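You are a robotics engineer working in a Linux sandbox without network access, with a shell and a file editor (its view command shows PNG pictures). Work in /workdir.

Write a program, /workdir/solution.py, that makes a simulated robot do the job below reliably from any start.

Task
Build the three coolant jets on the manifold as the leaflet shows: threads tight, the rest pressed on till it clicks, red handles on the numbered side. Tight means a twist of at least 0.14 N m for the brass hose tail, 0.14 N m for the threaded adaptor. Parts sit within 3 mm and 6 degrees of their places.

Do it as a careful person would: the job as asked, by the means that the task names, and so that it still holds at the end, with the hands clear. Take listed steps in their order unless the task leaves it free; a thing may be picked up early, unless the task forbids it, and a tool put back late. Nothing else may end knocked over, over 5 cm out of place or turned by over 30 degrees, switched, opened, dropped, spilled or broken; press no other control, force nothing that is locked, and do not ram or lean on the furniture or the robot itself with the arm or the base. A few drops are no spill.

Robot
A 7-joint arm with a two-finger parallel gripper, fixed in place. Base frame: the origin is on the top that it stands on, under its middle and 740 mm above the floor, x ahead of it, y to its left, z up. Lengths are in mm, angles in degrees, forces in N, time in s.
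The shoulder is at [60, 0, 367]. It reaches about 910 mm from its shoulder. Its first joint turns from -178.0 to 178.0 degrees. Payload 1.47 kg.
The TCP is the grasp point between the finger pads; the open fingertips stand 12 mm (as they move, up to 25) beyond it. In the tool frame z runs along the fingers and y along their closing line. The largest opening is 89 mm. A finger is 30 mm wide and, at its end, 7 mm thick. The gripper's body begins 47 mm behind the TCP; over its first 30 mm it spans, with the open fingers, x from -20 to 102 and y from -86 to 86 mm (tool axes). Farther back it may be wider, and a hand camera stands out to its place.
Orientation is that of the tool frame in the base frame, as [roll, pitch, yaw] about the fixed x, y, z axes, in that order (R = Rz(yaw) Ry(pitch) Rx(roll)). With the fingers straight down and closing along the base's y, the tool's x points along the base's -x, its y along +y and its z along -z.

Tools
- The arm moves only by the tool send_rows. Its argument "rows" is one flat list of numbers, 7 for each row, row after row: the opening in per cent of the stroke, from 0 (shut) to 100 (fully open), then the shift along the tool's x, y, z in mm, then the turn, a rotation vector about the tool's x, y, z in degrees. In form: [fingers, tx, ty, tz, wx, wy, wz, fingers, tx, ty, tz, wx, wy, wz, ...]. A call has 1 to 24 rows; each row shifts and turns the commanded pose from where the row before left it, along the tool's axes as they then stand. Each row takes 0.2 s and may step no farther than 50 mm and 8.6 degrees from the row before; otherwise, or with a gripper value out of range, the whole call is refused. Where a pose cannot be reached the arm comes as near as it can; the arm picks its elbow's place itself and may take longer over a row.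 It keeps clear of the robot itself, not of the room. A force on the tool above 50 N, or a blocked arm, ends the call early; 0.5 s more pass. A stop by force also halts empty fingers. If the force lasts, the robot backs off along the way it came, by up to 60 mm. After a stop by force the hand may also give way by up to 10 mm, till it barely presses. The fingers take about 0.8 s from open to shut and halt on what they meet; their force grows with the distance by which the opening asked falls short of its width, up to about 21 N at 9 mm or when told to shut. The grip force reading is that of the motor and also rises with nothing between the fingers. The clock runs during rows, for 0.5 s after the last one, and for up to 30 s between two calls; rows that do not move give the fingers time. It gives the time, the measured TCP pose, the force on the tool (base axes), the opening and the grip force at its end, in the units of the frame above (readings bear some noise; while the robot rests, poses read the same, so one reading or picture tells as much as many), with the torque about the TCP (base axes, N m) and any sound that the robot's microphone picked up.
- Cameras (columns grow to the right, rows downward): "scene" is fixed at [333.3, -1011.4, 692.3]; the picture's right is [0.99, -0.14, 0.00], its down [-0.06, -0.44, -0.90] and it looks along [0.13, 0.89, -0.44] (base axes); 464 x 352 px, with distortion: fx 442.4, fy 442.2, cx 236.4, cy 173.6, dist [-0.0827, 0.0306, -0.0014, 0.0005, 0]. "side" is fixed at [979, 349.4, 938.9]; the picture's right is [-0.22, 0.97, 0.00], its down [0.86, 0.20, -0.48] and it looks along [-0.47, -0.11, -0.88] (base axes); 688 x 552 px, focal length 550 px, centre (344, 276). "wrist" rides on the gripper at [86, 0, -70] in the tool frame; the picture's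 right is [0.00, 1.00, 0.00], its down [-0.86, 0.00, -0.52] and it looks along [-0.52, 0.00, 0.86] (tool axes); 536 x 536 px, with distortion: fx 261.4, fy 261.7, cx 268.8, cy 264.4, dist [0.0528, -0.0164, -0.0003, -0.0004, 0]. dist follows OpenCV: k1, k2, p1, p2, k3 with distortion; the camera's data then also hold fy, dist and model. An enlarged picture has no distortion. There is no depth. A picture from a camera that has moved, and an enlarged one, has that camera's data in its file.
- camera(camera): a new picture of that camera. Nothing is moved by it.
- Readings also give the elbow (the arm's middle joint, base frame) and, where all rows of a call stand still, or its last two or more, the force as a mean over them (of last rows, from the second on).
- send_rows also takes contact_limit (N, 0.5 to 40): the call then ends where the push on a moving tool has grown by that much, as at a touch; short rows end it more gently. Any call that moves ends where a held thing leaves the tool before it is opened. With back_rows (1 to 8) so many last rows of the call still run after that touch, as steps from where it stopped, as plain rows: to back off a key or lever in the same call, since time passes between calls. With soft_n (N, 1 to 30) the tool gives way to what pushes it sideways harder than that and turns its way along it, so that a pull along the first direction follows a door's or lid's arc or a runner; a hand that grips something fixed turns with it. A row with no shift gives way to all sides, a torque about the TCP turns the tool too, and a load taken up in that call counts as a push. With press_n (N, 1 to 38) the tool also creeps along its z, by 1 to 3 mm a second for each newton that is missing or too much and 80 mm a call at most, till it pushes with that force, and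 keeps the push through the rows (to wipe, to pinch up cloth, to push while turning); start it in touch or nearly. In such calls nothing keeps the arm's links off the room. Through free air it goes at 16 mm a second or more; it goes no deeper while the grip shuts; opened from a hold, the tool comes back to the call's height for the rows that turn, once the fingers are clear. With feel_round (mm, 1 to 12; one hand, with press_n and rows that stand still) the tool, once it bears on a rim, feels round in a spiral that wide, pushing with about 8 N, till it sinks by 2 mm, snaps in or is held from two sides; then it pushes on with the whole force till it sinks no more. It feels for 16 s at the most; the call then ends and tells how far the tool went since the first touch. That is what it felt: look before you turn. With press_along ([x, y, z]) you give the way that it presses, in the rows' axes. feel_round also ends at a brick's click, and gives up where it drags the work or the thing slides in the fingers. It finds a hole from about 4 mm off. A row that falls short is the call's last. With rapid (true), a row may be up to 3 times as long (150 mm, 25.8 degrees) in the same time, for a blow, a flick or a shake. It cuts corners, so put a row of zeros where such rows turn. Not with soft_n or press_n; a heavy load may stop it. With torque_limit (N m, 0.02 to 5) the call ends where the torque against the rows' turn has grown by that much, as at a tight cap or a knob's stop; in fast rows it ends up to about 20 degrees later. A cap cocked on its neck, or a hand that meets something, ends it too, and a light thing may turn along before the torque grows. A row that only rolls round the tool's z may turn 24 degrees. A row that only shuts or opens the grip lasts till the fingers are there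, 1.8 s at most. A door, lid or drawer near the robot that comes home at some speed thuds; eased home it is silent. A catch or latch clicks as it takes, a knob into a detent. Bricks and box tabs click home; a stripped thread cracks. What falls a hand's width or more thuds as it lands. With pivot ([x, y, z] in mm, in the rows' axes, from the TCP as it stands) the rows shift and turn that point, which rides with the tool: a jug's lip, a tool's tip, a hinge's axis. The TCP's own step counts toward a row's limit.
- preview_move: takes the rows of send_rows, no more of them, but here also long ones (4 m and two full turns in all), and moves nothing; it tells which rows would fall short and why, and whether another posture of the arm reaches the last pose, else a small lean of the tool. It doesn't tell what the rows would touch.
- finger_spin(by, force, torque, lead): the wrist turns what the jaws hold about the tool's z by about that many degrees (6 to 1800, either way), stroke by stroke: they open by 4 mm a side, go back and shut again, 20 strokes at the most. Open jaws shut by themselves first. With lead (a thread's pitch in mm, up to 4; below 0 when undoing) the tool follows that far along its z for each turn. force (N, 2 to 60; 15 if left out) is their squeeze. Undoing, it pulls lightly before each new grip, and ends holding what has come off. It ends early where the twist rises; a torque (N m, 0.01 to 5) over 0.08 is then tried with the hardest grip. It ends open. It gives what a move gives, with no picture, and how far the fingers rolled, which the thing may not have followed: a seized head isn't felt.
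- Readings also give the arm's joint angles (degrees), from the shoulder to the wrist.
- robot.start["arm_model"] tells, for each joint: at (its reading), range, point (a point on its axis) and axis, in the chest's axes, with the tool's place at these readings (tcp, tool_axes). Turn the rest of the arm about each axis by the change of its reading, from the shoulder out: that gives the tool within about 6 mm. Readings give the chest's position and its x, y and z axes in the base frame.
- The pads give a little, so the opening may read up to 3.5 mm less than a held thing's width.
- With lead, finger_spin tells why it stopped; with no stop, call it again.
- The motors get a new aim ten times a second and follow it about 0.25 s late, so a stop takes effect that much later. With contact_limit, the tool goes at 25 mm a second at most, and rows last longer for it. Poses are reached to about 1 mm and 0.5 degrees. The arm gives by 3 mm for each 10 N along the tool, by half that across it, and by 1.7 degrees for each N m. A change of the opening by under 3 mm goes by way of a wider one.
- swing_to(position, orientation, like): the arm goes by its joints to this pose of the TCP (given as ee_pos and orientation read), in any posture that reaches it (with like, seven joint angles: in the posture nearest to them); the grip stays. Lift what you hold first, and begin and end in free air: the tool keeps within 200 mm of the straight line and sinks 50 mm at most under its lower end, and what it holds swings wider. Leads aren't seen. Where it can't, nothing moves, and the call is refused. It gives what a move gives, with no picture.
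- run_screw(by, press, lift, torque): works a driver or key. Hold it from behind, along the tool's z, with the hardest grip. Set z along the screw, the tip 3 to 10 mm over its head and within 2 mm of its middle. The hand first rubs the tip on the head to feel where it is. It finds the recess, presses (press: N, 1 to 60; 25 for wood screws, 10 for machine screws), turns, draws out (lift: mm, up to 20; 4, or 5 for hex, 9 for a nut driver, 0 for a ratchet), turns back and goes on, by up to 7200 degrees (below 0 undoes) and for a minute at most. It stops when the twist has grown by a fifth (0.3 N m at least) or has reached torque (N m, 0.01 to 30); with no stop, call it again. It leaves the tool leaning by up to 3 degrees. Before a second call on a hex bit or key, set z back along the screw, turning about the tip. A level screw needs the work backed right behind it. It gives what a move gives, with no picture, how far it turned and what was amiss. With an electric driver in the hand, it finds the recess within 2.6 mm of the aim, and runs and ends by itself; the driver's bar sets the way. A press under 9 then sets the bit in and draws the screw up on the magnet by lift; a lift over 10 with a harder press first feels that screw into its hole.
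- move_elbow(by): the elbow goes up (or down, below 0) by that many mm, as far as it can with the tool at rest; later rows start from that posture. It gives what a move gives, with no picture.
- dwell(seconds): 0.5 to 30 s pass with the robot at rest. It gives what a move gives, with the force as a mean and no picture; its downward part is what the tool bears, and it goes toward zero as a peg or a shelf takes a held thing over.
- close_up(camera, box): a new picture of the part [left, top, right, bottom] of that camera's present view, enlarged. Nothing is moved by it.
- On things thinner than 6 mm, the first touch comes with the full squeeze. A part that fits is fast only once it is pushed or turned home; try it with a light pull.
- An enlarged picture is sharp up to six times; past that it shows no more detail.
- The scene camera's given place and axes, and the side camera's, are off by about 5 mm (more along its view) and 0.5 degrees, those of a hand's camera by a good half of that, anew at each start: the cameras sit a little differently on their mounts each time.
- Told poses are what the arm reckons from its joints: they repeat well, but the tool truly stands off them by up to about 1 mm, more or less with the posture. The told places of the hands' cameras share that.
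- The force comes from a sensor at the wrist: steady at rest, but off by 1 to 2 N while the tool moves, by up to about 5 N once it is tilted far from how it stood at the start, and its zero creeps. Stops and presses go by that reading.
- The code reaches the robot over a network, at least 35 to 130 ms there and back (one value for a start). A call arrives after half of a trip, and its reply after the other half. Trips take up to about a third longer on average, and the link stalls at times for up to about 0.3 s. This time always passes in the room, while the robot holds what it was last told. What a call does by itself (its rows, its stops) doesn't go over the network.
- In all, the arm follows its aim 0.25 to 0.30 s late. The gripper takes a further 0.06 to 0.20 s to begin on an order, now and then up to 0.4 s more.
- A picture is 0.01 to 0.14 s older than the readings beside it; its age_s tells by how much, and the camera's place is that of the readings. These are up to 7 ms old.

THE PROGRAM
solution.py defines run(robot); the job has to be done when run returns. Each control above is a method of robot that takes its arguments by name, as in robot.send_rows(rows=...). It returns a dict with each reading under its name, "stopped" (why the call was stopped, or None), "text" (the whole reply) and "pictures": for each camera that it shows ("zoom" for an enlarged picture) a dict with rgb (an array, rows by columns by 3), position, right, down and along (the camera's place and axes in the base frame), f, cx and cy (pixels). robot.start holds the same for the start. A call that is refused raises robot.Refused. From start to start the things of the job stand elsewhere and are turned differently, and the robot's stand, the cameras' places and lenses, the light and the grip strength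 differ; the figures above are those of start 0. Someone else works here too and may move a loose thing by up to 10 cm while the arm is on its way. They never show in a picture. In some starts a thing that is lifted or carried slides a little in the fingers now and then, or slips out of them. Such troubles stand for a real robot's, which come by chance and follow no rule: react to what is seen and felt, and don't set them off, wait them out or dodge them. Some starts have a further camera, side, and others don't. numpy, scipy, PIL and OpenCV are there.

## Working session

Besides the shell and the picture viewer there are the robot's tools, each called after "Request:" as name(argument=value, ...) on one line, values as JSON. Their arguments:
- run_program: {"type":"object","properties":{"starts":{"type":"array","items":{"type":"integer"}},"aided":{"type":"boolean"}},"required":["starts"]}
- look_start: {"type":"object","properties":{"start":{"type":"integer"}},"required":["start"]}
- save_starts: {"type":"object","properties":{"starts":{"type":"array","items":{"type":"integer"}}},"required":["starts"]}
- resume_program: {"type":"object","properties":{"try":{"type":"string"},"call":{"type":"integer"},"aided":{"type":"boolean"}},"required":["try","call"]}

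Start 0 reads:
time: 0.0
ee_pos: [458.5, -63.8, 356.9]
orientation: [-179.9, 0.0, -180.0]
ft_force: [0.0, 0.0, 0.0]
ft_torque: [0.0, 0.0, 0.0]
finger_gap: 88.9
gripper_force: 0.1
joint angles: [-97.5, -52.6, 64.5, 122.6, 45.8, 87.7, 132.0]
elbow: [136.2, 211.1, 563.1]
chest position: [0.0, 0.1, 367.1]
chest axes: [[1.0, 0.0002, 0.0], [-0.0002, 1.0, 0.0], [0.0, 0.0, 1.0]]
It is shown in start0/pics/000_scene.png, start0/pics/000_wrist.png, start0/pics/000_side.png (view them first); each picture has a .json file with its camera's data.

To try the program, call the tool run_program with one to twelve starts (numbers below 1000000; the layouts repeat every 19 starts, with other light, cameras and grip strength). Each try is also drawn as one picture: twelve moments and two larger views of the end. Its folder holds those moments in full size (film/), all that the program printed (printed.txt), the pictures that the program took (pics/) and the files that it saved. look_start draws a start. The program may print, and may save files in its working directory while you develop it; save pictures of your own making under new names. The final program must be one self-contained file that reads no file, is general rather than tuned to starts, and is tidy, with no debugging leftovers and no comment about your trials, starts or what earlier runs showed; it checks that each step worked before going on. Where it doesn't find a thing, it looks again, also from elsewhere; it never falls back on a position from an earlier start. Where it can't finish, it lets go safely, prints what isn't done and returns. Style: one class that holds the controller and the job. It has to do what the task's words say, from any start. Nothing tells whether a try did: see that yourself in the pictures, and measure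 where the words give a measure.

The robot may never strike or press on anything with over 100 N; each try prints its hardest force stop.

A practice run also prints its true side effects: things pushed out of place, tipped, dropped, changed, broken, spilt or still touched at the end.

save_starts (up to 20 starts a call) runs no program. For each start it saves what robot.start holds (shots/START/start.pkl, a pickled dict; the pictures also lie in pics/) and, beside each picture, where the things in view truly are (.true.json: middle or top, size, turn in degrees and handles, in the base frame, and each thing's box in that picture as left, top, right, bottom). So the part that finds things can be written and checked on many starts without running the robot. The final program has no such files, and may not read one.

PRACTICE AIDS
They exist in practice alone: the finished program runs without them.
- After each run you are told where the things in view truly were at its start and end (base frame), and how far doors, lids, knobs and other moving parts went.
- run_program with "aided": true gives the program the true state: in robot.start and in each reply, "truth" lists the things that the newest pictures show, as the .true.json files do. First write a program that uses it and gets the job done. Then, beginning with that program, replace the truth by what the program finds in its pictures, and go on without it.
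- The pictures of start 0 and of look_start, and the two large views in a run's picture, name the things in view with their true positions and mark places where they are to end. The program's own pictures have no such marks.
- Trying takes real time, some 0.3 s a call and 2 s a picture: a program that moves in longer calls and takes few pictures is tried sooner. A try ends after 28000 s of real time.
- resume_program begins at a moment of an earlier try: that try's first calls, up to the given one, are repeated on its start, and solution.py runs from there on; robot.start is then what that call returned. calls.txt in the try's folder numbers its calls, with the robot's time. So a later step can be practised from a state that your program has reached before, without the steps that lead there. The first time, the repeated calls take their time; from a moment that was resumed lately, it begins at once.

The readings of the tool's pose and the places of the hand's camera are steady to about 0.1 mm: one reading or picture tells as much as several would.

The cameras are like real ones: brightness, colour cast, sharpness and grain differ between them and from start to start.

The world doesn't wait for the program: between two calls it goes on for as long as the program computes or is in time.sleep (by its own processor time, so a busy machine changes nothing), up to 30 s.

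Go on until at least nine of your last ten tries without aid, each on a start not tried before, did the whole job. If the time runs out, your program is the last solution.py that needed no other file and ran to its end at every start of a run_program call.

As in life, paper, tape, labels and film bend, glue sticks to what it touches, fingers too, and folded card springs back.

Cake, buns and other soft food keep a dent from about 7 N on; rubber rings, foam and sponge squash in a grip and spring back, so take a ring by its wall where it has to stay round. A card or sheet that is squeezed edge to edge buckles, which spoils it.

```bash
cd /workdir; ls -laR . | head -50; for f in start0/pics/*.json; do echo $f; cat $f; echo; done; nproc; python3 -c "import sys,numpy,scipy,cv2,PIL; print(sys.version,numpy.__version__,scipy.__version__,cv2.__version__,PIL.__version__)"
```

```text
.:
total 16
drwxr-xr-x  4 agent agent 4096 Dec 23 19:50 .
drwxr-xr-x 22 root  root  4096 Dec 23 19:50 ..
drwxr-xr-x  2 agent agent 4096 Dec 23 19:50 pics
drwxr-xr-x  3 agent agent 4096 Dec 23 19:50 start0

./pics:
total 8
drwxr-xr-x 2 agent agent 4096 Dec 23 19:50 .
drwxr-xr-x 4 agent agent 4096 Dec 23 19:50 ..

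./start0:
total 12
drwxr-xr-x 3 agent agent 4096 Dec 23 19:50 .
drwxr-xr-x 4 agent agent 4096 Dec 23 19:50 ..
drwxr-xr-x 2 agent agent 4096 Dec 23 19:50 pics

./start0/pics:
total 1212
drwxr-xr-x 2 agent agent   4096 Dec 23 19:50 .
drwxr-xr-x 3 agent agent   4096 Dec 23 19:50 ..
-rw-r--r-- 1 agent agent    276 Jan  1  1970 000_scene.json
-rw-r--r-- 1 agent agent 265460 Jan  1  1970 000_scene.png
-rw-r--r-- 1 agent agent    193 Jan  1  1970 000_side.json
-rw-r--r-- 1 agent agent 612275 Jan  1  1970 000_side.png
-rw-r--r-- 1 agent agent    274 Jan  1  1970 000_wrist.json
-rw-r--r-- 1 agent agent 336671 Jan  1  1970 000_wrist.png
start0/pics/000_scene.json
{"position": [333.3, -1011.4, 692.3], "right": [0.9897, -0.1433, 0.0], "down": [-0.0632, -0.4367, -0.8974], "along": [0.1286, 0.8881, -0.4413], "f": 442.4, "cx": 236.4, "cy": 173.6, "fy": 442.2, "dist": [-0.0827, 0.0306, -0.0014, 0.0005, 0], "model": "radial", "age_s": 0.076}
start0/pics/000_side.json
{"position": [979.0, 349.4, 938.9], "right": [-0.2244, 0.9745, 0.0], "down": [0.856, 0.1971, -0.478], "along": [-0.4658, -0.1073, -0.8784], "f": 550.1, "cx": 344.0, "cy": 276.0, "age_s": 0.059}
start0/pics/000_wrist.json
{"position": [373.1, -63.3, 426.8], "right": [-0.0005, 1.0, -0.0022], "down": [0.8559, 0.0015, 0.5171], "along": [0.5171, -0.0016, -0.8559], "f": 261.4, "cx": 268.8, "cy": 264.4, "fy": 261.7, "dist": [0.0528, -0.0164, -0.0003, -0.0004, 0], "model": "radial", "age_s": 0.025}
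2
3.13.15 (main, Aug  5 2026, 12:25:43) [GCC 15.3.0] 2.3.5 1.16.1 4.12.0 12.3.0
```

View /workdir/start0/pics/000_scene.png

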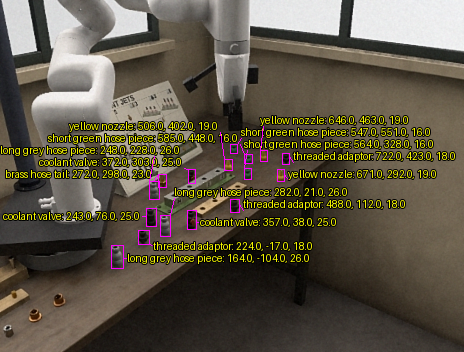

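View /workdir/start0/pics/000_wrist.png

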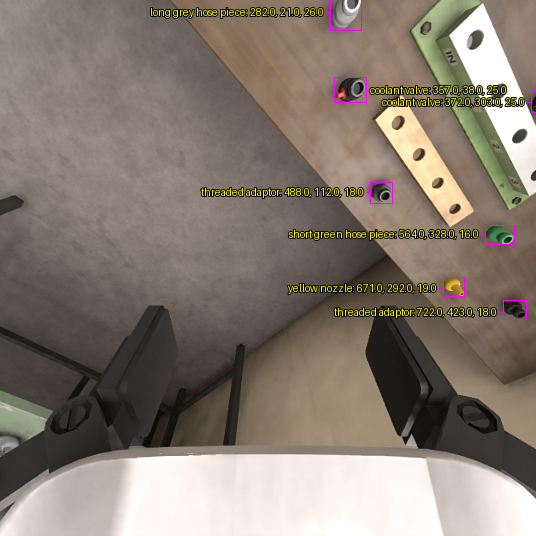

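View /workdir/start0/pics/000_side.png

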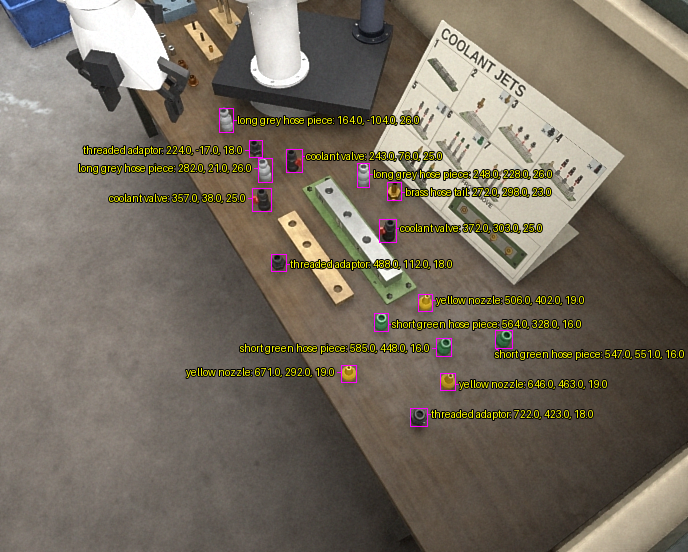

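Request:
save_starts(starts=[0,1,2,3,4,5,6,7,8,9,10,11,12,13,14,15,16,17,18])

```text
shots/0: start.pkl, pics/000_scene.true.json, pics/000_wrist.true.json, pics/000_side.true.json
shots/1: start.pkl, pics/000_scene.true.json, pics/000_wrist.true.json, pics/000_side.true.json
shots/2: start.pkl, pics/000_scene.true.json, pics/000_wrist.true.json, pics/000_side.true.json
shots/3: start.pkl, pics/000_scene.true.json, pics/000_wrist.true.json, pics/000_side.true.json
shots/4: start.pkl, pics/000_scene.true.json, pics/000_wrist.true.json, pics/000_side.true.json
shots/5: start.pkl, pics/000_scene.true.json, pics/000_wrist.true.json, pics/000_side.true.json
shots/6: start.pkl, pics/000_scene.true.json, pics/000_wrist.true.json, pics/000_side.true.json
shots/7: start.pkl, pics/000_scene.true.json, pics/000_wrist.true.json, pics/000_side.true.json
shots/8: start.pkl, pics/000_scene.true.json, pics/000_wrist.true.json, pics/000_side.true.json
shots/9: start.pkl, pics/000_scene.true.json, pics/000_wrist.true.json, pics/000_side.true.json
shots/10: start.pkl, pics/000_scene.true.json, pics/000_wrist.true.json, pics/000_side.true.json
shots/11: start.pkl, pics/000_scene.true.json, pics/000_wrist.true.json, pics/000_side.true.json
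shots/12: start.pkl, pics/000_scene.true.json, pics/000_wrist.true.json, pics/000_side.true.json
shots/13: start.pkl, pics/000_scene.true.json, pics/000_wrist.true.json, pics/000_side.true.json
shots/14: start.pkl, pics/000_scene.true.json, pics/000_wrist.true.json, pics/000_side.true.json
shots/15: start.pkl, pics/000_scene.true.json, pics/000_wrist.true.json, pics/000_side.true.json
shots/16: start.pkl, pics/000_scene.true.json, pics/000_wrist.true.json, pics/000_side.true.json
shots/17: start.pkl, pics/000_scene.true.json, pics/000_wrist.true.json, pics/000_side.true.json
shots/18: start.pkl, pics/000_scene.true.json, pics/000_wrist.true.json, pics/000_side.true.json
```

```bash
cd /workdir; ls shots/0 shots/0/pics; cat shots/0/pics/000_side.true.json; echo; python3 -c "
import pickle
d=pickle.load(open('shots/0/start.pkl','rb'))
for k,v in d.items():
    if k=='pictures':
        for c,p in v.items(): print(c,{a:(b if a!='rgb' else b.shape) for a,b in p.items()})
    else: print(k,':',v)
"
```

```text
shots/0:
pics
start.pkl

shots/0/pics:
000_scene.json
000_scene.png
000_scene.true.json
000_side.json
000_side.png
000_side.true.json
000_wrist.json
000_wrist.png
000_wrist.true.json
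{"time_s": 0.0, "things": [{"name": "brass hose tail", "centre": [272.0, 298.0, 23.0], "size": [25.0, 29.0, 46.0], "yaw": -43.0, "tilt": 0, "foot_top_z": [0.0, 47.0], "box": [387, 182, 401, 200]}, {"name": "threaded adaptor", "centre": [488.0, 112.0, 18.0], "size": [25.0, 29.0, 36.0], "yaw": 27.0, "tilt": 0, "foot_top_z": [0.0, 37.0], "box": [271, 254, 286, 271]}, {"name": "threaded adaptor", "centre": [224.0, -17.0, 18.0], "size": [25.0, 29.0, 36.0], "yaw": 42.0, "tilt": 0, "foot_top_z": [0.0, 37.0], "box": [249, 140, 262, 157]}, {"name": "threaded adaptor", "centre": [722.0, 423.0, 18.0], "size": [25.0, 29.0, 36.0], "yaw": -60.0, "tilt": 0, "foot_top_z": [0.0, 37.0], "box": [410, 408, 427, 426]}, {"name": "coolant valve", "centre": [372.0, 303.0, 25.0], "size": [26.0, 33.0, 50.0], "yaw": 23.0, "tilt": 0, "foot_top_z": [0.0, 51.0], "box": [379, 219, 396, 242]}, {"name": "coolant valve", "centre": [243.0, 76.0, 25.0], "size": [26.0, 33.0, 50.0], "yaw": 172.0, "tilt": 0, "foot_top_z": [0.0, 51.0], "box": [286, 149, 302, 172]}, {"name": "coolant valve", "centre": [357.0, 38.0, 25.0], "size": [26.0, 33.0, 50.0], "yaw": 20.0, "tilt": 0, "foot_top_z": [0.0, 51.0], "box": [252, 188, 271, 211]}, {"name": "long grey hose piece", "centre": [248.0, 228.0, 26.0], "size": [26.0, 26.0, 52.0], "yaw": -33.0, "tilt": 0, "foot_top_z": [0.0, 53.0], "box": [357, 163, 369, 187]}, {"name": "long grey hose piece", "centre": [164.0, -104.0, 26.0], "size": [26.0, 26.0, 52.0], "yaw": -154.0, "tilt": 0, "foot_top_z": [0.0, 53.0], "box": [219, 108, 233, 132]}, {"name": "long grey hose piece", "centre": [282.0, 21.0, 26.0], "size": [26.0, 26.0, 52.0], "yaw": -132.0, "tilt": 0, "foot_top_z": [0.0, 53.0], "box": [258, 158, 272, 182]}, {"name": "short green hose piece", "centre": [564.0, 328.0, 16.0],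 "size": [26.0, 25.0, 32.0], "yaw": 102.0, "tilt": 0, "foot_top_z": [0.0, 32.0], "box": [374, 313, 388, 331]}, {"name": "short green hose piece", "centre": [585.0, 448.0, 16.0], "size": [26.0, 25.0, 32.0], "yaw": -13.0, "tilt": 0, "foot_top_z": [0.0, 32.0], "box": [436, 338, 451, 356]}, {"name": "short green hose piece", "centre": [547.0, 551.0, 16.0], "size": [26.0, 25.0, 32.0], "yaw": 122.0, "tilt": 0, "foot_top_z": [0.0, 32.0], "box": [495, 330, 512, 348]}, {"name": "yellow nozzle", "centre": [506.0, 402.0, 19.0], "size": [26.0, 25.0, 38.0], "yaw": 159.0, "tilt": 0, "foot_top_z": [0.0, 38.0], "box": [418, 294, 432, 311]}, {"name": "yellow nozzle", "centre": [646.0, 463.0, 19.0], "size": [26.0, 25.0, 38.0], "yaw": -15.0, "tilt": 0, "foot_top_z": [0.0, 38.0], "box": [440, 373, 455, 390]}, {"name": "yellow nozzle", "centre": [671.0, 292.0, 19.0], "size": [26.0, 25.0, 38.0], "yaw": 113.0, "tilt": 0, "foot_top_z": [0.0, 38.0], "box": [341, 365, 356, 382]}]}
stopped : None
text : time: 0.0
ee_pos: [458.5, -63.8, 356.9]
orientation: [-179.9, 0.0, -180.0]
ft_force: [0.0, 0.0, 0.0]
ft_torque: [0.0, 0.0, 0.0]
finger_gap: 88.9
gripper_force: 0.1
joint angles: [-97.5, -52.6, 64.5, 122.6, 45.8, 87.7, 132.0]
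elbow: [136.2, 211.1, 563.1]
chest position: [0.0, 0.1, 367.1]
chest axes: [[1.0, 0.0002, 0.0], [-0.0002, 1.0, 0.0], [0.0, 0.0, 1.0]]
time : 0.0
ee_pos : [458.5, -63.8, 356.9]
orientation : [-179.9, 0.0, -180.0]
ft_force : [0.0, 0.0, 0.0]
ft_torque : [0.0, 0.0, 0.0]
finger_gap : 88.9
gripper_force : 0.1
joint angles : [-97.5, -52.6, 64.5, 122.6, 45.8, 87.7, 132.0]
elbow : [136.2, 211.1, 563.1]
chest position : [0.0, 0.1, 367.1]
chest axes : [[1.0, 0.0002, 0.0], [-0.0002, 1.0, 0.0], [0.0, 0.0, 1.0]]
scene {'position': array([  333.3, -1011.4,   692.3]), 'right': array([ 0.9897, -0.1433,  0.    ]), 'down': array([-0.0632, -0.4367, -0.8974]), 'along': array([ 0.1286,  0.8881, -0.4413]), 'f': 442.4, 'cx': 236.4, 'cy': 173.6, 'fy': 442.2, 'dist': array([-0.0827,  0.0306, -0.0014,  0.0005,  0.    ]), 'model': 'radial', 'age_s': 0.076, 'rgb': (352, 464, 3)}
wrist {'position': array([373.1, -63.3, 426.8]), 'right': array([-5.0e-04,  1.0e+00, -2.2e-03]), 'down': array([0.8559, 0.0015, 0.5171]), 'along': array([ 0.5171, -0.0016, -0.8559]), 'f': 261.4, 'cx': 268.8, 'cy': 264.4, 'fy': 261.7, 'dist': array([ 0.0528, -0.0164, -0.0003, -0.0004,  0.    ]), 'model': 'radial', 'age_s': 0.025, 'rgb': (536, 536, 3)}
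side {'position': array([979. , 349.4, 938.9]), 'right': array([-0.2244,  0.9745,  0.    ]), 'down': array([ 0.856 ,  0.1971, -0.478 ]), 'along': array([-0.4658, -0.1073, -0.8784]), 'f': 550.1, 'cx': 344.0, 'cy': 276.0, 'age_s': 0.059, 'rgb': (552, 688, 3)}
arm_model : {'at': [-97.54, -52.59, 64.53, 122.56, 45.82, 87.73, 132.05], 'range': [[-175.0, 175.0], [-116.0, 118.0], [-175.0, 175.0], [-3.0, 181.0], [-175.0, 175.0], [-95.0, 178.0], [-175.0, 175.0]], 'point': [[60.0, 0.0, 0.0], [60.0, 0.0, 0.0], [90.5, 230.7, 178.0], [135.7, 210.9, 196.0], [407.7, -7.5, 236.5], [407.7, -7.5, 236.5], [458.6, -64.0, 139.6]], 'axis': [[0.0, 0.0, 1.0], [0.9914, -0.1312, 0.0], [0.1042, 0.7875, 0.6074], [0.4983, 0.4872, -0.7172], [0.6694, -0.7419, -0.039], [0.7425, 0.6699, -0.0008], [-0.0001, -0.001, -1.0]], 'slides': [False, False, False, False, False, False, False], 'tcp': [458.6, -64.2, -10.2], 'tool_axes': [[-1.0, -0.0002, 0.0001], [-0.0002, 1.0, -0.0011], [-0.0001, -0.001, -1.0]]}
```

```bash
cd /workdir; python3 -c "
import cv2,numpy as np
ims=[cv2.imread(f'shots/{i}/pics/000_side.png') for i in range(19)]
print([i.shape for i in ims])
ims=[cv2.resize(i,(516,414),interpolation=cv2.INTER_AREA) for i in ims]
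ims.append(ims[0]*0)
cv2.imwrite('m1.png',np.vstack([np.hstack(ims[i*3:i*3+3]) for i in range(3)]))
cv2.imwrite('m2.png',np.vstack([np.hstack(ims[9+i*3:9+i*3+3]) for i in range(3)]))
ims=[cv2.imread(f'shots/{i}/pics/000_scene.png') for i in range(19)]
print([i.shape for i in ims])
ims=[cv2.resize(i,(464,352),interpolation=cv2.INTER_AREA) for i in ims]
ims.append(ims[0]*0)
cv2.imwrite('m3.png',np.vstack([np.hstack(ims[i*4:i*4+4]) for i in range(5)]))
"
```

```text
[(552, 688, 3), (552, 688, 3), (552, 688, 3), (552, 688, 3), (552, 688, 3), (552, 688, 3), (552, 688, 3), (552, 688, 3), (552, 688, 3), (552, 688, 3), (552, 688, 3), (552, 688, 3), (552, 688, 3), (552, 688, 3), (552, 688, 3), (552, 688, 3), (552, 688, 3), (552, 688, 3), (552, 688, 3)]
[(352, 464, 3), (352, 464, 3), (352, 464, 3), (352, 464, 3), (352, 464, 3), (352, 464, 3), (352, 464, 3), (352, 464, 3), (352, 464, 3), (352, 464, 3), (352, 464, 3), (352, 464, 3), (352, 464, 3), (352, 464, 3), (352, 464, 3), (352, 464, 3), (352, 464, 3), (352, 464, 3), (352, 464, 3)]
```

View /workdir/m1.png

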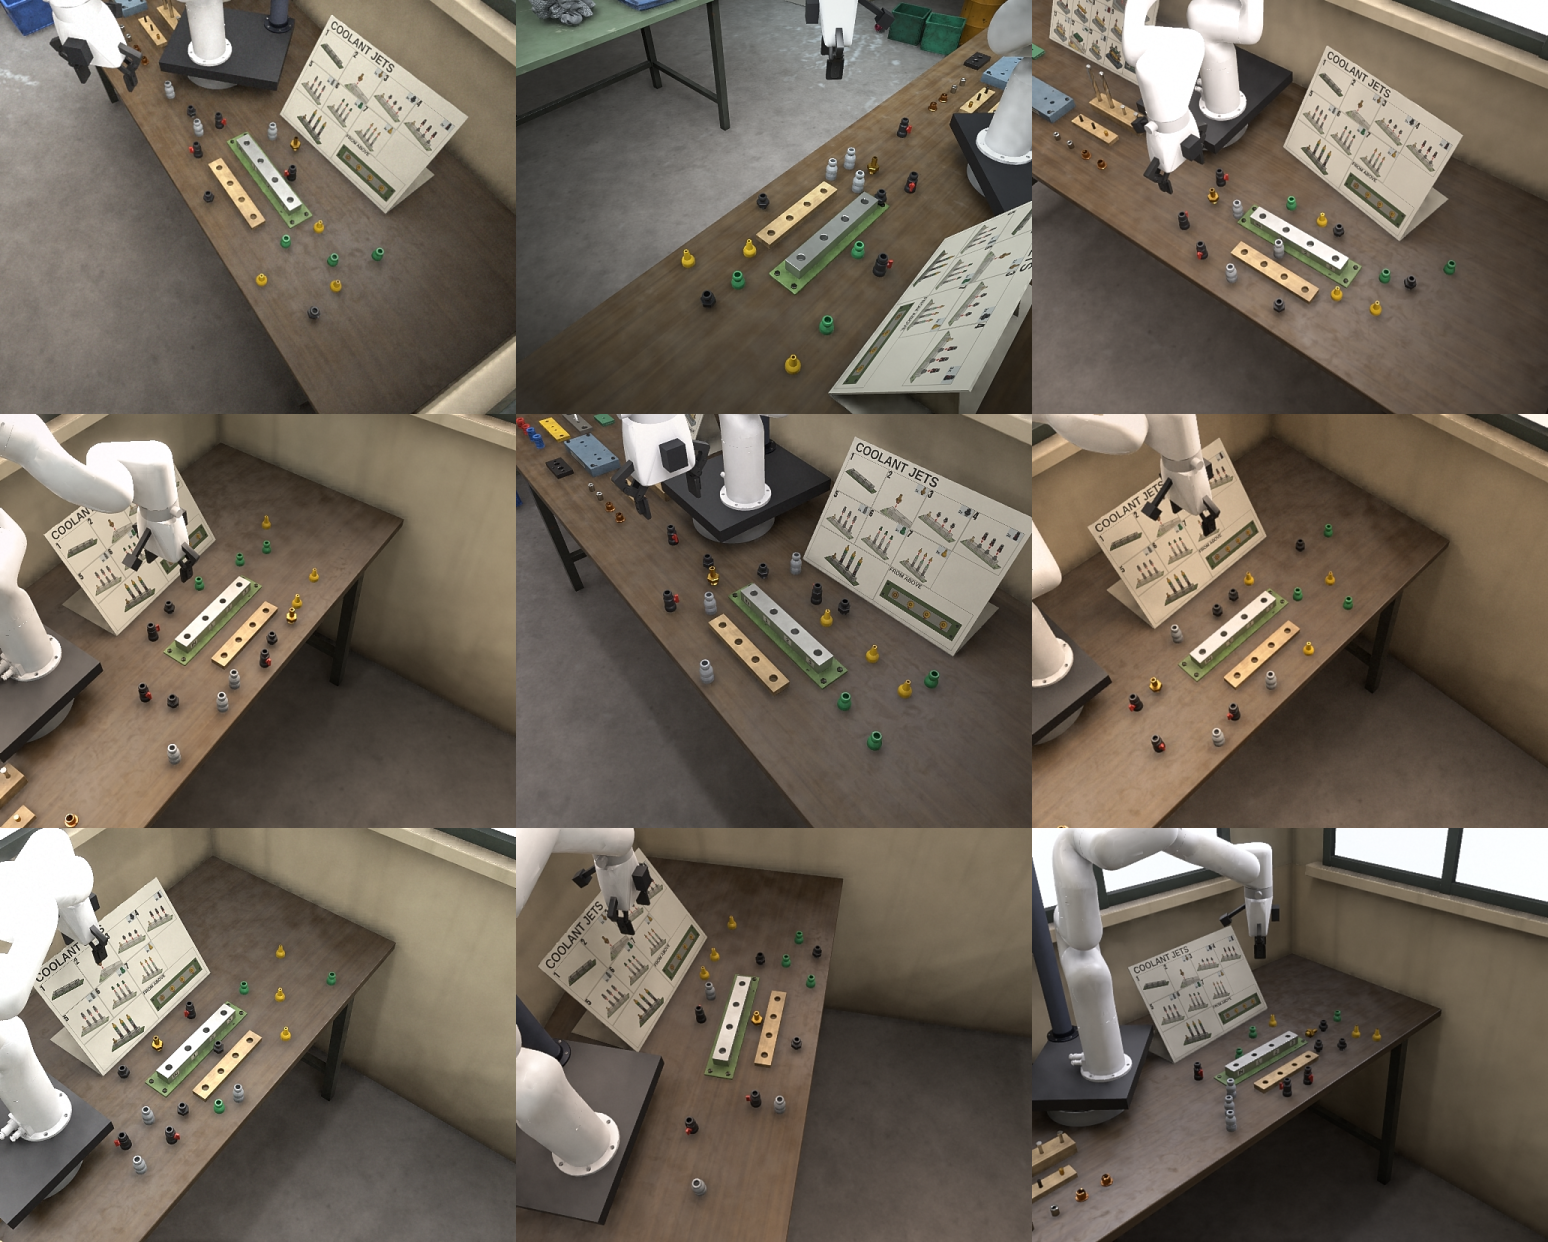

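View /workdir/m2.png

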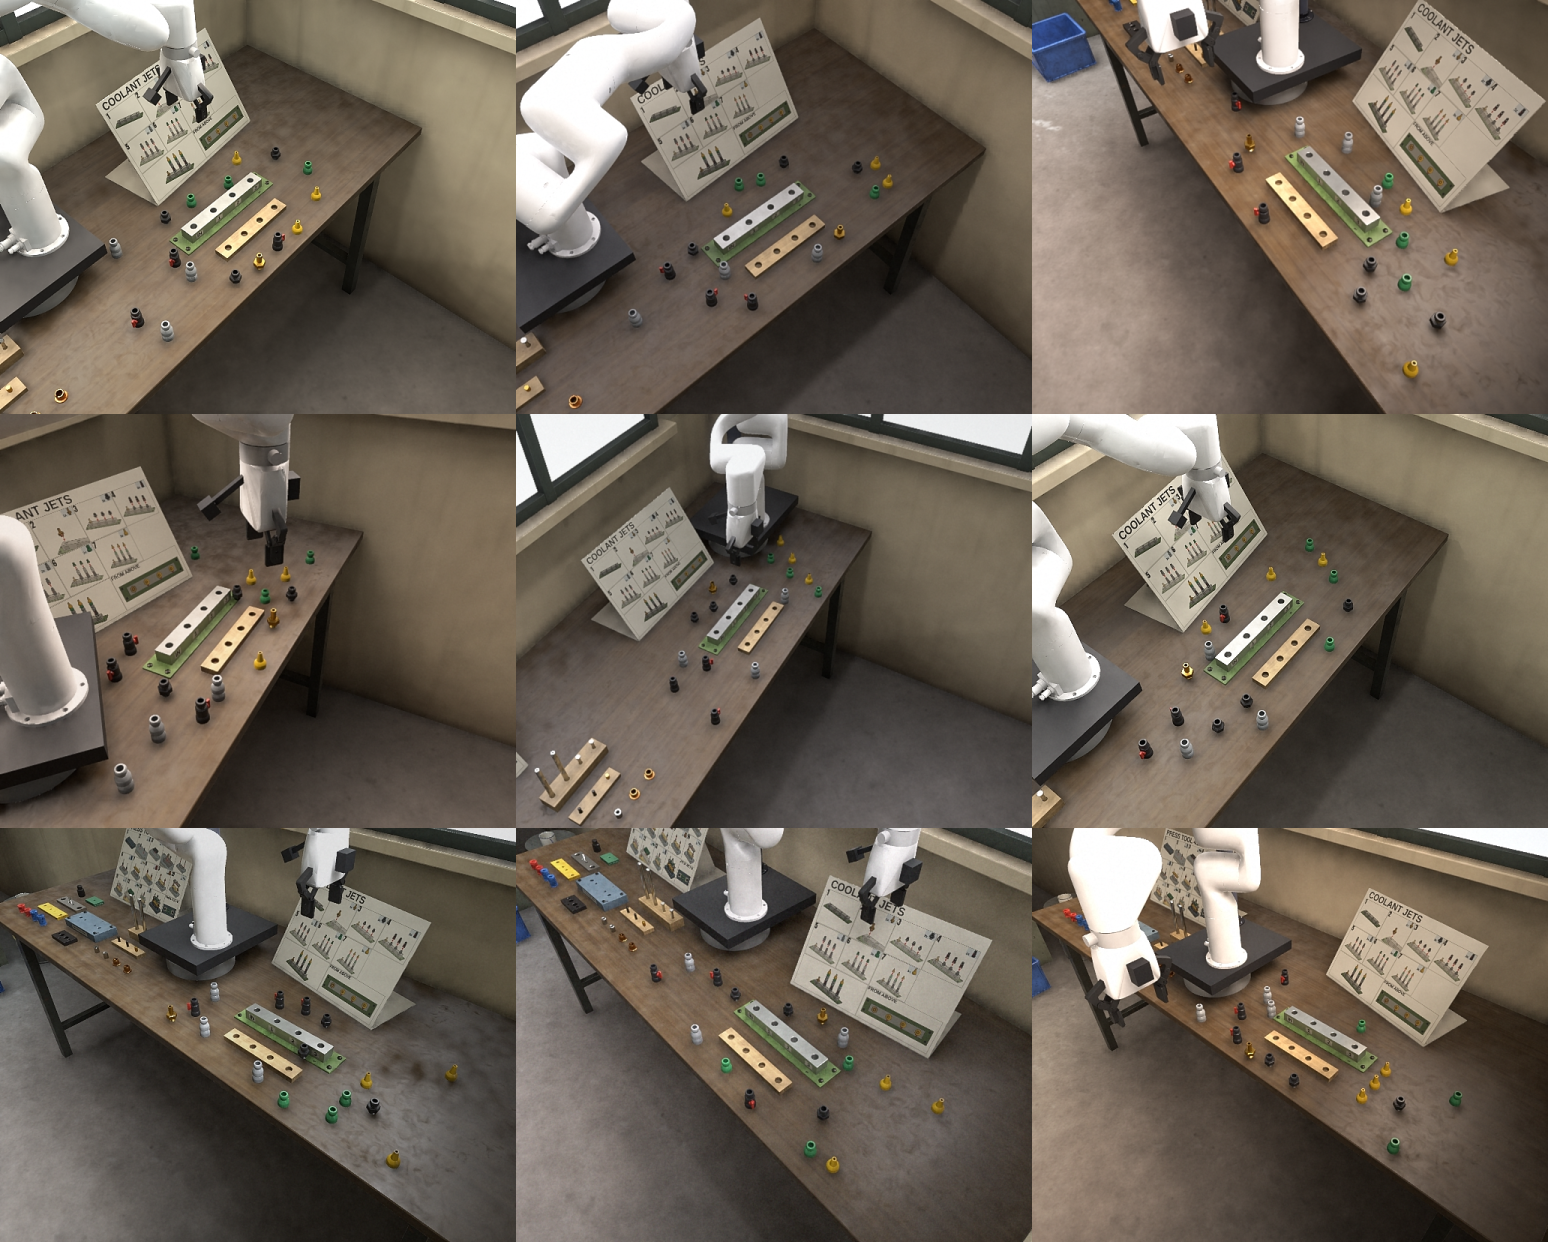

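View /workdir/m3.png

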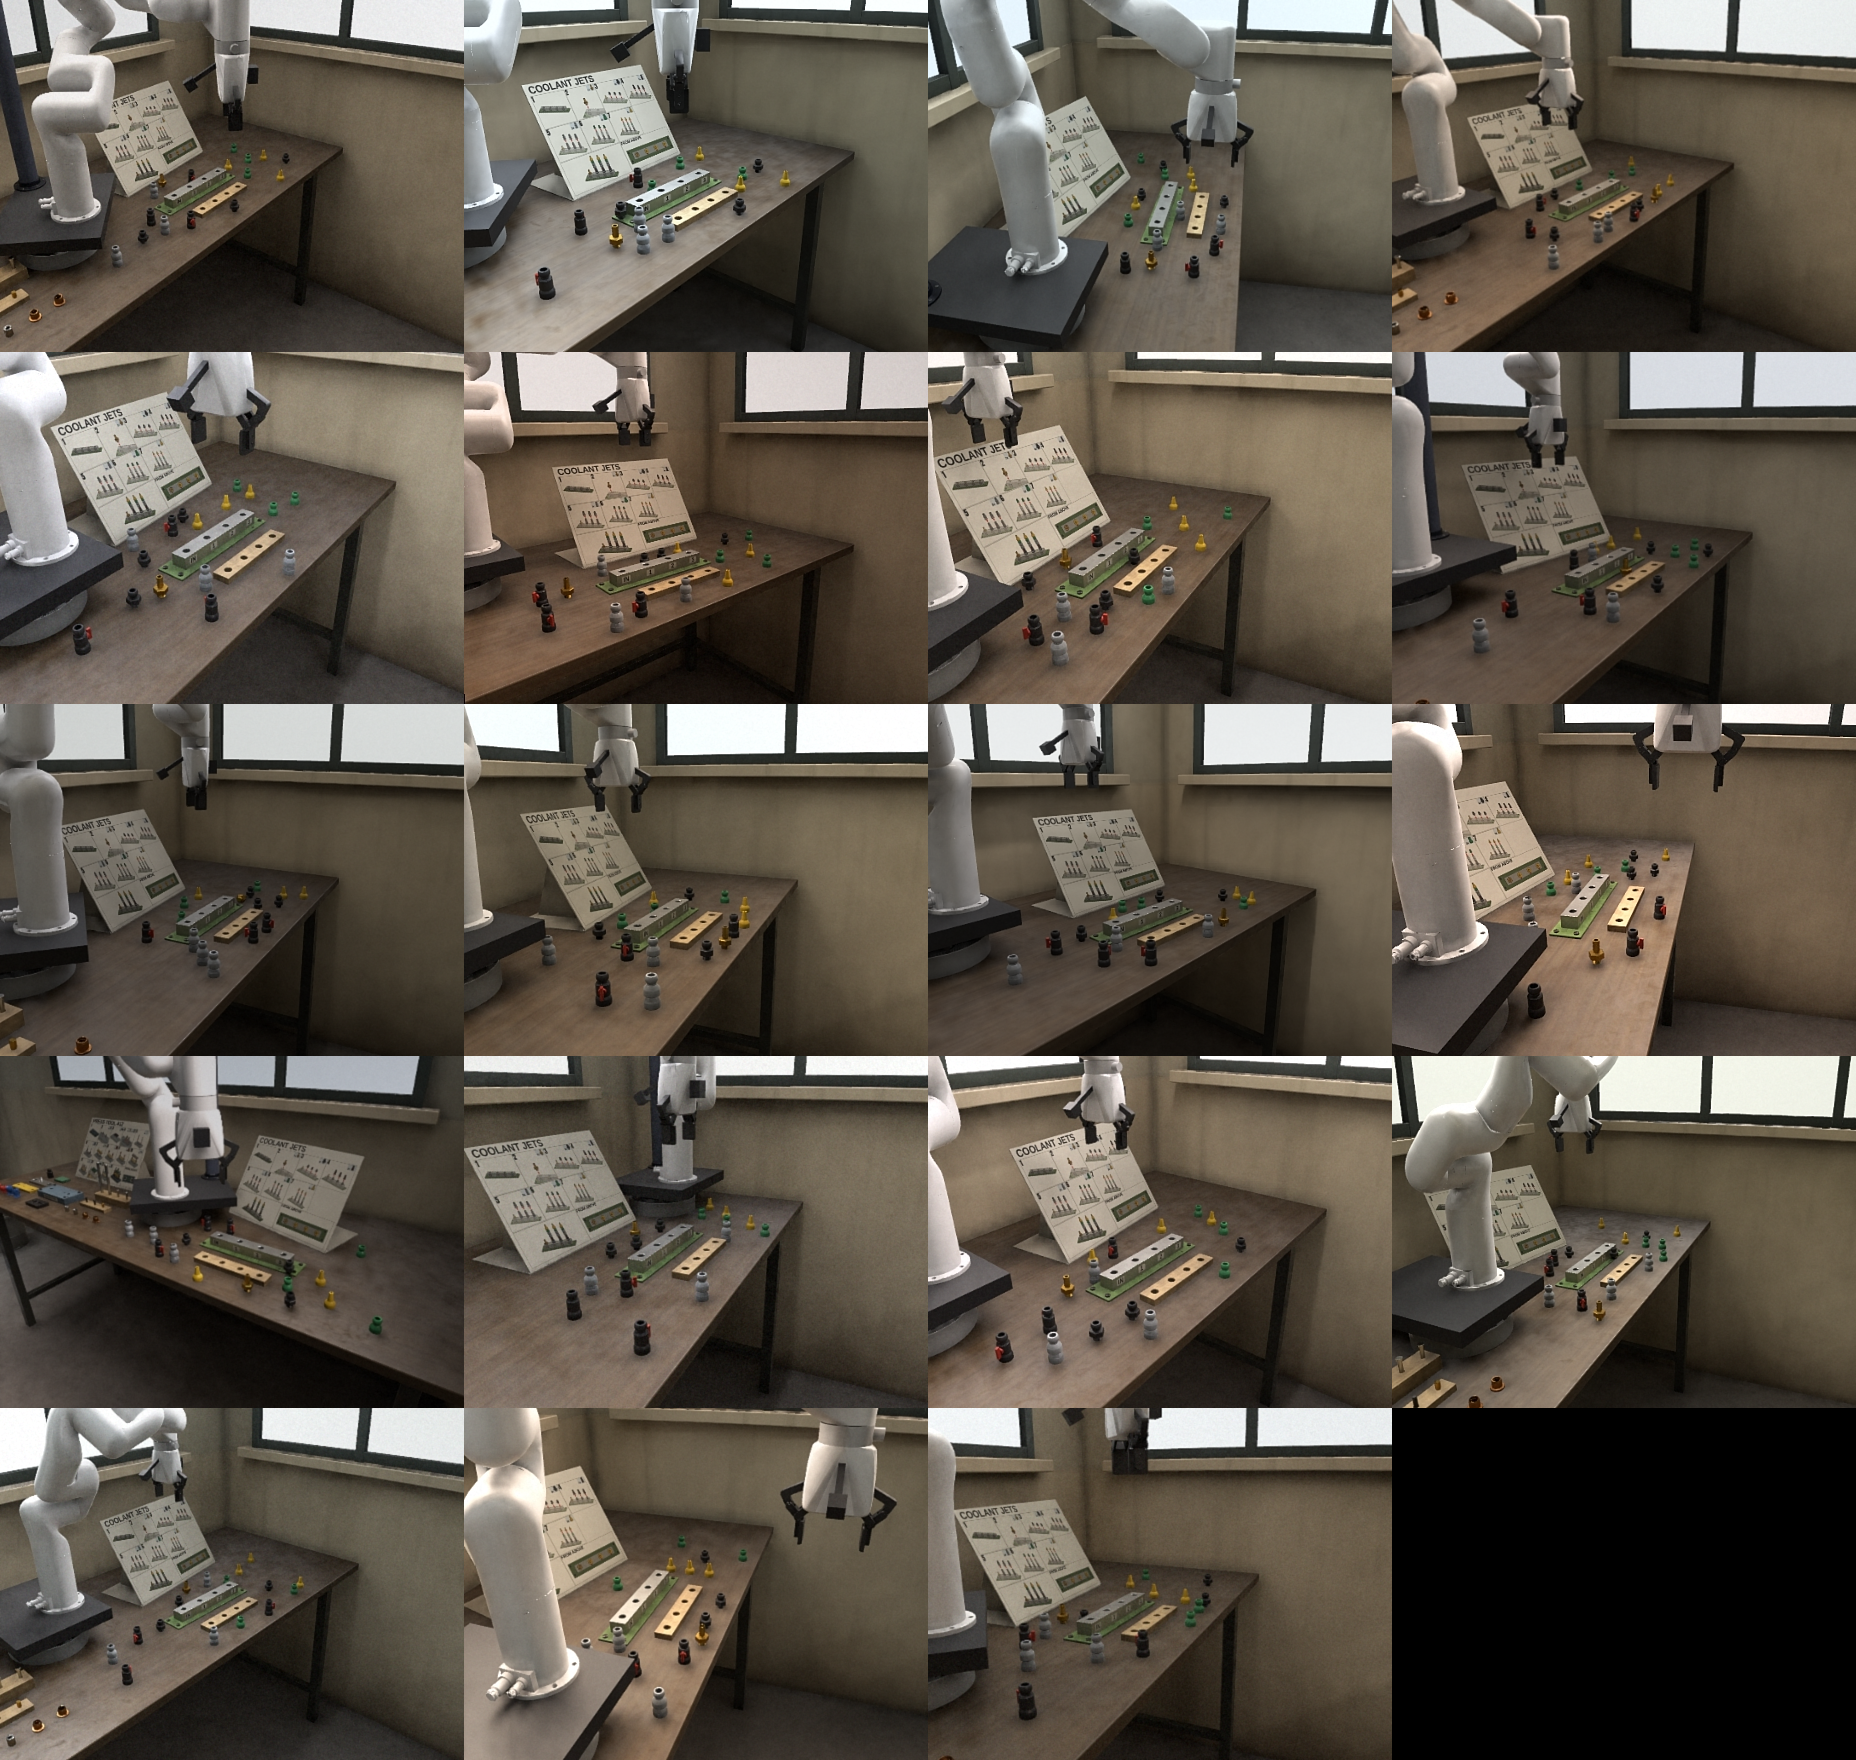

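```bash
cd /workdir; python3 -c "
import pickle,json,numpy as np
for i in range(19):
    d=pickle.load(open(f'shots/{i}/start.pkl','rb'))
    th={}
    for c in ['scene','side','wrist']:
        for t in json.load(open(f'shots/{i}/pics/000_{c}.true.json'))['things']:
            th[(t['name'],tuple(t['centre']))]=t
    P=np.array([k[1] for k in th])
    r=np.hypot(P[:,0]-60,P[:,1])
    D=np.linalg.norm(P[:,None,:2]-P[None,:,:2],axis=2)+np.eye(len(P))*999
    print(i,len(th),d['ee_pos'],d['orientation'],d['joint angles'],d['chest position'],'mean',P.mean(0).round(),'r',r.min().round(),r.max().round(),'mind',D.min().round(), 'z0',set(t['foot_top_z'][0] for t in th.values()), set(k[0] for k in th if 'ose' not in k[0] and 'adap' not in k[0] and 'valve' not in k[0] and 'nozz' not in k[0]))
"
cat > solution.py <<'EOF'
def run(robot):
    r = robot.close_up(camera="side", box=[370, 10, 640, 290])
    print(r["text"])
    r = robot.close_up(camera="side", box=[420, 30, 540, 150])
    r = robot.close_up(camera="side", box=[510, 80, 640, 210])
    r = robot.close_up(camera="side", box=[380, 90, 500, 210])
    r = robot.close_up(camera="side", box=[430, 170, 550, 290])
    r = robot.close_up(camera="side", box=[270, 160, 430, 320])
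    print({k: v for k, v in r["pictures"]["zoom"].items() if k != "rgb"}, r["pictures"]["zoom"]["rgb"].shape)
EOF
```

```text
0 16 [458.5, -63.8, 356.9] [-179.9, 0.0, -180.0] [-97.5, -52.6, 64.5, 122.6, 45.8, 87.7, 132.0] [0.0, 0.1, 367.1] mean [431. 241.  21.] r 147.0 786.0 mind 63.0 z0 {0.0} set()
1 16 [460.9, -44.9, 290.4] [-180.0, 0.0, -179.9] [-93.5, -50.8, 71.9, 130.2, 49.2, 77.0, 134.6] [0.1, -0.1, 367.0] mean [472. 142.  21.] r 204.0 731.0 mind 58.0 z0 {0.0, 6.0} set()
2 16 [246.5, -337.1, 269.7] [180.0, 0.0, 179.9] [-66.8, -12.0, 5.6, 139.6, 1.5, 52.3, 117.8] [0.1, -0.1, 366.9] mean [ 448. -216.   21.] r 192.0 717.0 mind 52.0 z0 {0.0} set()
3 16 [338.8, -181.3, 267.7] [180.0, 0.1, 179.9] [-52.8, -23.9, 19.2, 149.3, 9.6, 53.8, 139.3] [0.1, 0.2, 367.0] mean [ 446. -257.   21.] r 246.0 758.0 mind 58.0 z0 {0.0} set()
4 16 [246.5, -285.6, 315.9] [-179.9, 0.0, 180.0] [-61.6, -24.6, 4.4, 142.6, 2.0, 61.9, 121.4] [0.0, -0.1, 367.1] mean [ 378. -131.   21.] r 175.0 664.0 mind 50.0 z0 {0.0} set()
5 16 [449.4, -108.3, 337.3] [179.9, -0.1, -179.8] [-102.5, -50.3, 66.7, 124.9, 45.3, 83.5, 126.6] [0.3, -0.1, 367.1] mean [ 468. -235.   21.] r 202.0 816.0 mind 61.0 z0 {0.0} set()
6 16 [365.1, 128.5, 284.9] [-180.0, 0.1, -179.9] [56.8, -28.8, -31.7, 147.4, -17.4, 58.8, -142.6] [-0.0, 0.0, 366.9] mean [ 435. -155.   21.] r 162.0 814.0 mind 54.0 z0 {0.0} set()
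7 16 [29.7, 467.4, 264.3] [-180.0, 0.0, 179.8] [88.5, 3.9, 5.3, 123.1, -0.4, 52.9, -85.8] [-0.0, 0.2, 367.3] mean [288. 445.  21.] r 192.0 780.0 mind 61.0 z0 {0.0} set()
8 16 [454.4, 279.4, 309.8] [-179.9, 0.0, 179.8] [24.8, 3.7, 10.8, 115.6, -0.8, 60.9, -143.8] [-0.1, 0.0, 367.2] mean [538. 180.  20.] r 236.0 796.0 mind 49.0 z0 {0.0, -9.0} set()
9 16 [453.3, -91.6, 277.4] [-180.0, -0.1, 180.0] [-56.3, -12.1, 41.8, 135.1, 9.8, 54.5, 159.0] [-0.1, 0.1, 367.1] mean [ 399. -253.   21.] r 152.0 701.0 mind 57.0 z0 {0.0} set()
10 16 [382.5, -37.0, 357.7] [180.0, 0.0, 179.9] [61.0, -52.6, -49.2, 136.7, -37.1, 85.1, -150.4] [-0.0, 0.0, 366.9] mean [ 463. -237.   21.] r 214.0 787.0 mind 52.0 z0 {0.0} set()
11 16 [265.0, -331.3, 322.6] [-180.0, 0.0, 180.0] [-64.1, -14.9, 5.5, 133.1, 1.6, 61.7, 120.4] [-0.1, 0.0, 367.0] mean [ 511. -120.   21.] r 142.0 818.0 mind 66.0 z0 {0.0} set()
12 16 [458.5, 63.7, 271.9] [180.0, 0.0, 179.9] [86.9, -30.9, -71.9, 134.0, -33.8, 61.3, -144.3] [-0.1, 0.0, 367.1] mean [404. 166.  21.] r 146.0 765.0 mind 54.0 z0 {0.0, 6.0} set()
13 16 [237.6, -340.2, 279.1] [180.0, 0.0, 179.9] [-67.9, -13.1, 5.3, 139.0, 1.5, 54.1, 116.4] [-0.0, 0.2, 367.0] mean [ 224. -307.   21.] r 103.0 768.0 mind 69.0 z0 {0.0} set()
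14 16 [466.2, -72.7, 279.8] [180.0, 0.0, 179.9] [-61.2, -11.7, 49.4, 133.1, 10.8, 55.0, 161.4] [0.0, -0.1, 367.0] mean [ 405. -222.   21.] r 214.0 735.0 mind 54.0 z0 {0.0} set()
15 16 [469.0, -38.5, 350.3] [-179.9, 0.1, 179.9] [81.2, -47.1, -66.5, 122.7, -42.7, 83.0, -149.8] [-0.2, 0.1, 367.0] mean [ 507. -147.   21.] r 166.0 813.0 mind 58.0 z0 {0.0, 6.0} set()
16 16 [505.2, 20.6, 315.8] [179.9, 0.1, 179.8] [-85.3, 38.4, 102.0, 120.6, -39.4, 73.2, -146.7] [-0.0, -0.1, 367.1] mean [ 463. -231.   21.] r 218.0 779.0 mind 54.0 z0 {0.0} set()
17 16 [302.3, -412.1, 286.2] [180.0, 0.0, -180.0] [-58.6, 4.0, -1.0, 119.1, 0.1, 56.8, 120.4] [-0.0, 0.0, 367.2] mean [457. -70.  21.] r 156.0 762.0 mind 55.0 z0 {0.0} set()
18 16 [389.8, -28.2, 351.2] [179.9, -0.1, -180.0] [49.8, -41.4, -43.6, 137.8, -27.8, 76.5, -158.6] [0.2, 0.0, 366.9] mean [455. 197.  21.] r 141.0 830.0 mind 52.0 z0 {0.0} set()
```

Request:
run_program(starts=[0], aided=true)

```text
start 0: the program ran to its end; ended at 1 s after 6 calls; force stops 0; side effects: none; picture: runs/002_start0/film.png
truly, at the start (base frame, mm): brass hose tail middle [272.0, 298.0, 23.0], turned -43.0 degrees; threaded adaptor middle [488.0, 112.0, 18.0], turned 27.0 degrees; threaded adaptor middle [224.0, -17.0, 18.0], turned 42.0 degrees; threaded adaptor middle [722.0, 423.0, 18.0], turned -60.0 degrees; coolant valve middle [372.0, 303.0, 25.0], turned 23.0 degrees; coolant valve middle [243.0, 76.0, 25.0], turned 172.0 degrees; coolant valve middle [357.0, 38.0, 25.0], turned 20.0 degrees; long grey hose piece middle [248.0, 228.0, 26.0], turned -33.0 degrees; long grey hose piece middle [164.0, -104.0, 26.0], turned -154.0 degrees; long grey hose piece middle [282.0, 21.0, 26.0], turned -132.0 degrees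; short green hose piece middle [564.0, 328.0, 16.0], turned 102.0 degrees; short green hose piece middle [585.0, 448.0, 16.0], turned -13.0 degrees; short green hose piece middle [547.0, 551.0, 16.0], turned 122.0 degrees; yellow nozzle middle [506.0, 402.0, 19.0], turned 159.0 degrees; yellow nozzle middle [646.0, 463.0, 19.0], turned -15.0 degrees; yellow nozzle middle [671.0, 292.0, 19.0], turned 113.0 degrees
truly, at the end (base frame, mm): brass hose tail middle [272.0, 298.0, 23.0], turned -43.0 degrees; threaded adaptor middle [488.0, 112.0, 18.0], turned 27.0 degrees; threaded adaptor middle [224.0, -17.0, 18.0], turned 42.0 degrees; threaded adaptor middle [722.0, 423.0, 18.0], turned -60.0 degrees; coolant valve middle [372.0, 303.0, 25.0], turned 23.0 degrees; coolant valve middle [243.0, 76.0, 25.0], turned 172.0 degrees; coolant valve middle [357.0, 38.0, 25.0], turned 20.0 degrees; long grey hose piece middle [248.0, 228.0, 26.0], turned -33.0 degrees; long grey hose piece middle [164.0, -104.0, 26.0], turned -154.0 degrees; long grey hose piece middle [282.0, 21.0, 26.0], turned -132.0 degrees; short green hose piece middle [564.0, 328.0, 16.0], turned 102.0 degrees; short green hose piece middle [585.0, 448.0, 16.0], turned -13.0 degrees; short green hose piece middle [547.0, 551.0, 16.0], turned 122.0 degrees; yellow nozzle middle [506.0, 402.0, 19.0], turned 159.0 degrees; yellow nozzle middle [646.0, 463.0, 19.0], turned -15.0 degrees; yellow nozzle middle [671.0, 292.0, 19.0], turned 113.0 degrees
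1.97 times; it has an f, cx and cy of its own
{'position': array([979. , 349.4, 938.9]), 'right': array([-0.2244,  0.9745,  0.    ]), 'down': array([ 0.856 ,  0.1971, -0.478 ]), 'along': array([-0.4658, -0.1073, -0.8784]), 'f': 1897.9, 'cx': 323.3, 'cy': 400.2, 'age_s': 0.07} (552, 688, 3)
```

```bash
cd /workdir; ls -R runs | head -50; cat runs/002_start0/calls.txt; cat runs/002_start0/printed.txt; cd runs/002_start0/pics; python3 -c "
import cv2,numpy as np,glob
f=sorted(glob.glob('*zoom*.png'));print(f)
ims=[cv2.imread(x) for x in f]
cv2.imwrite('/workdir/m1.png',np.vstack([np.hstack(ims[:2]),np.hstack(ims[2:4]),np.hstack(ims[4:6])]))"
```

```text
runs:
002_start0

runs/002_start0:
calls.txt
film
film.png
pics
printed.txt
solution.py

runs/002_start0/film:
00_0s.png
01_0s.png
02_0s.png
03_0s.png
04_0s.png
05_0s.png
06_1s.png
07_1s.png
08_1s.png
09_1s.png
10_1s.png
11_1s.png

runs/002_start0/pics:
000_scene.json
000_scene.png
000_side.json
000_side.png
000_wrist.json
000_wrist.png
001_zoom.json
001_zoom.png
002_zoom.json
002_zoom.png
003_zoom.json
003_zoom.png
004_zoom.json
004_zoom.png
005_zoom.json
005_zoom.png
006_zoom.json
006_zoom.png
1 0.1 s close_up
2 0.2 s close_up
3 0.3 s close_up
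4 0.4 s close_up
5 0.5 s close_up
6 0.6 s close_up
1.97 times; it has an f, cx and cy of its own
{'position': array([979. , 349.4, 938.9]), 'right': array([-0.2244,  0.9745,  0.    ]), 'down': array([ 0.856 ,  0.1971, -0.478 ]), 'along': array([-0.4658, -0.1073, -0.8784]), 'f': 1897.9, 'cx': 323.3, 'cy': 400.2, 'age_s': 0.07} (552, 688, 3)
['001_zoom.png', '002_zoom.png', '003_zoom.png', '004_zoom.png', '005_zoom.png', '006_zoom.png']
```

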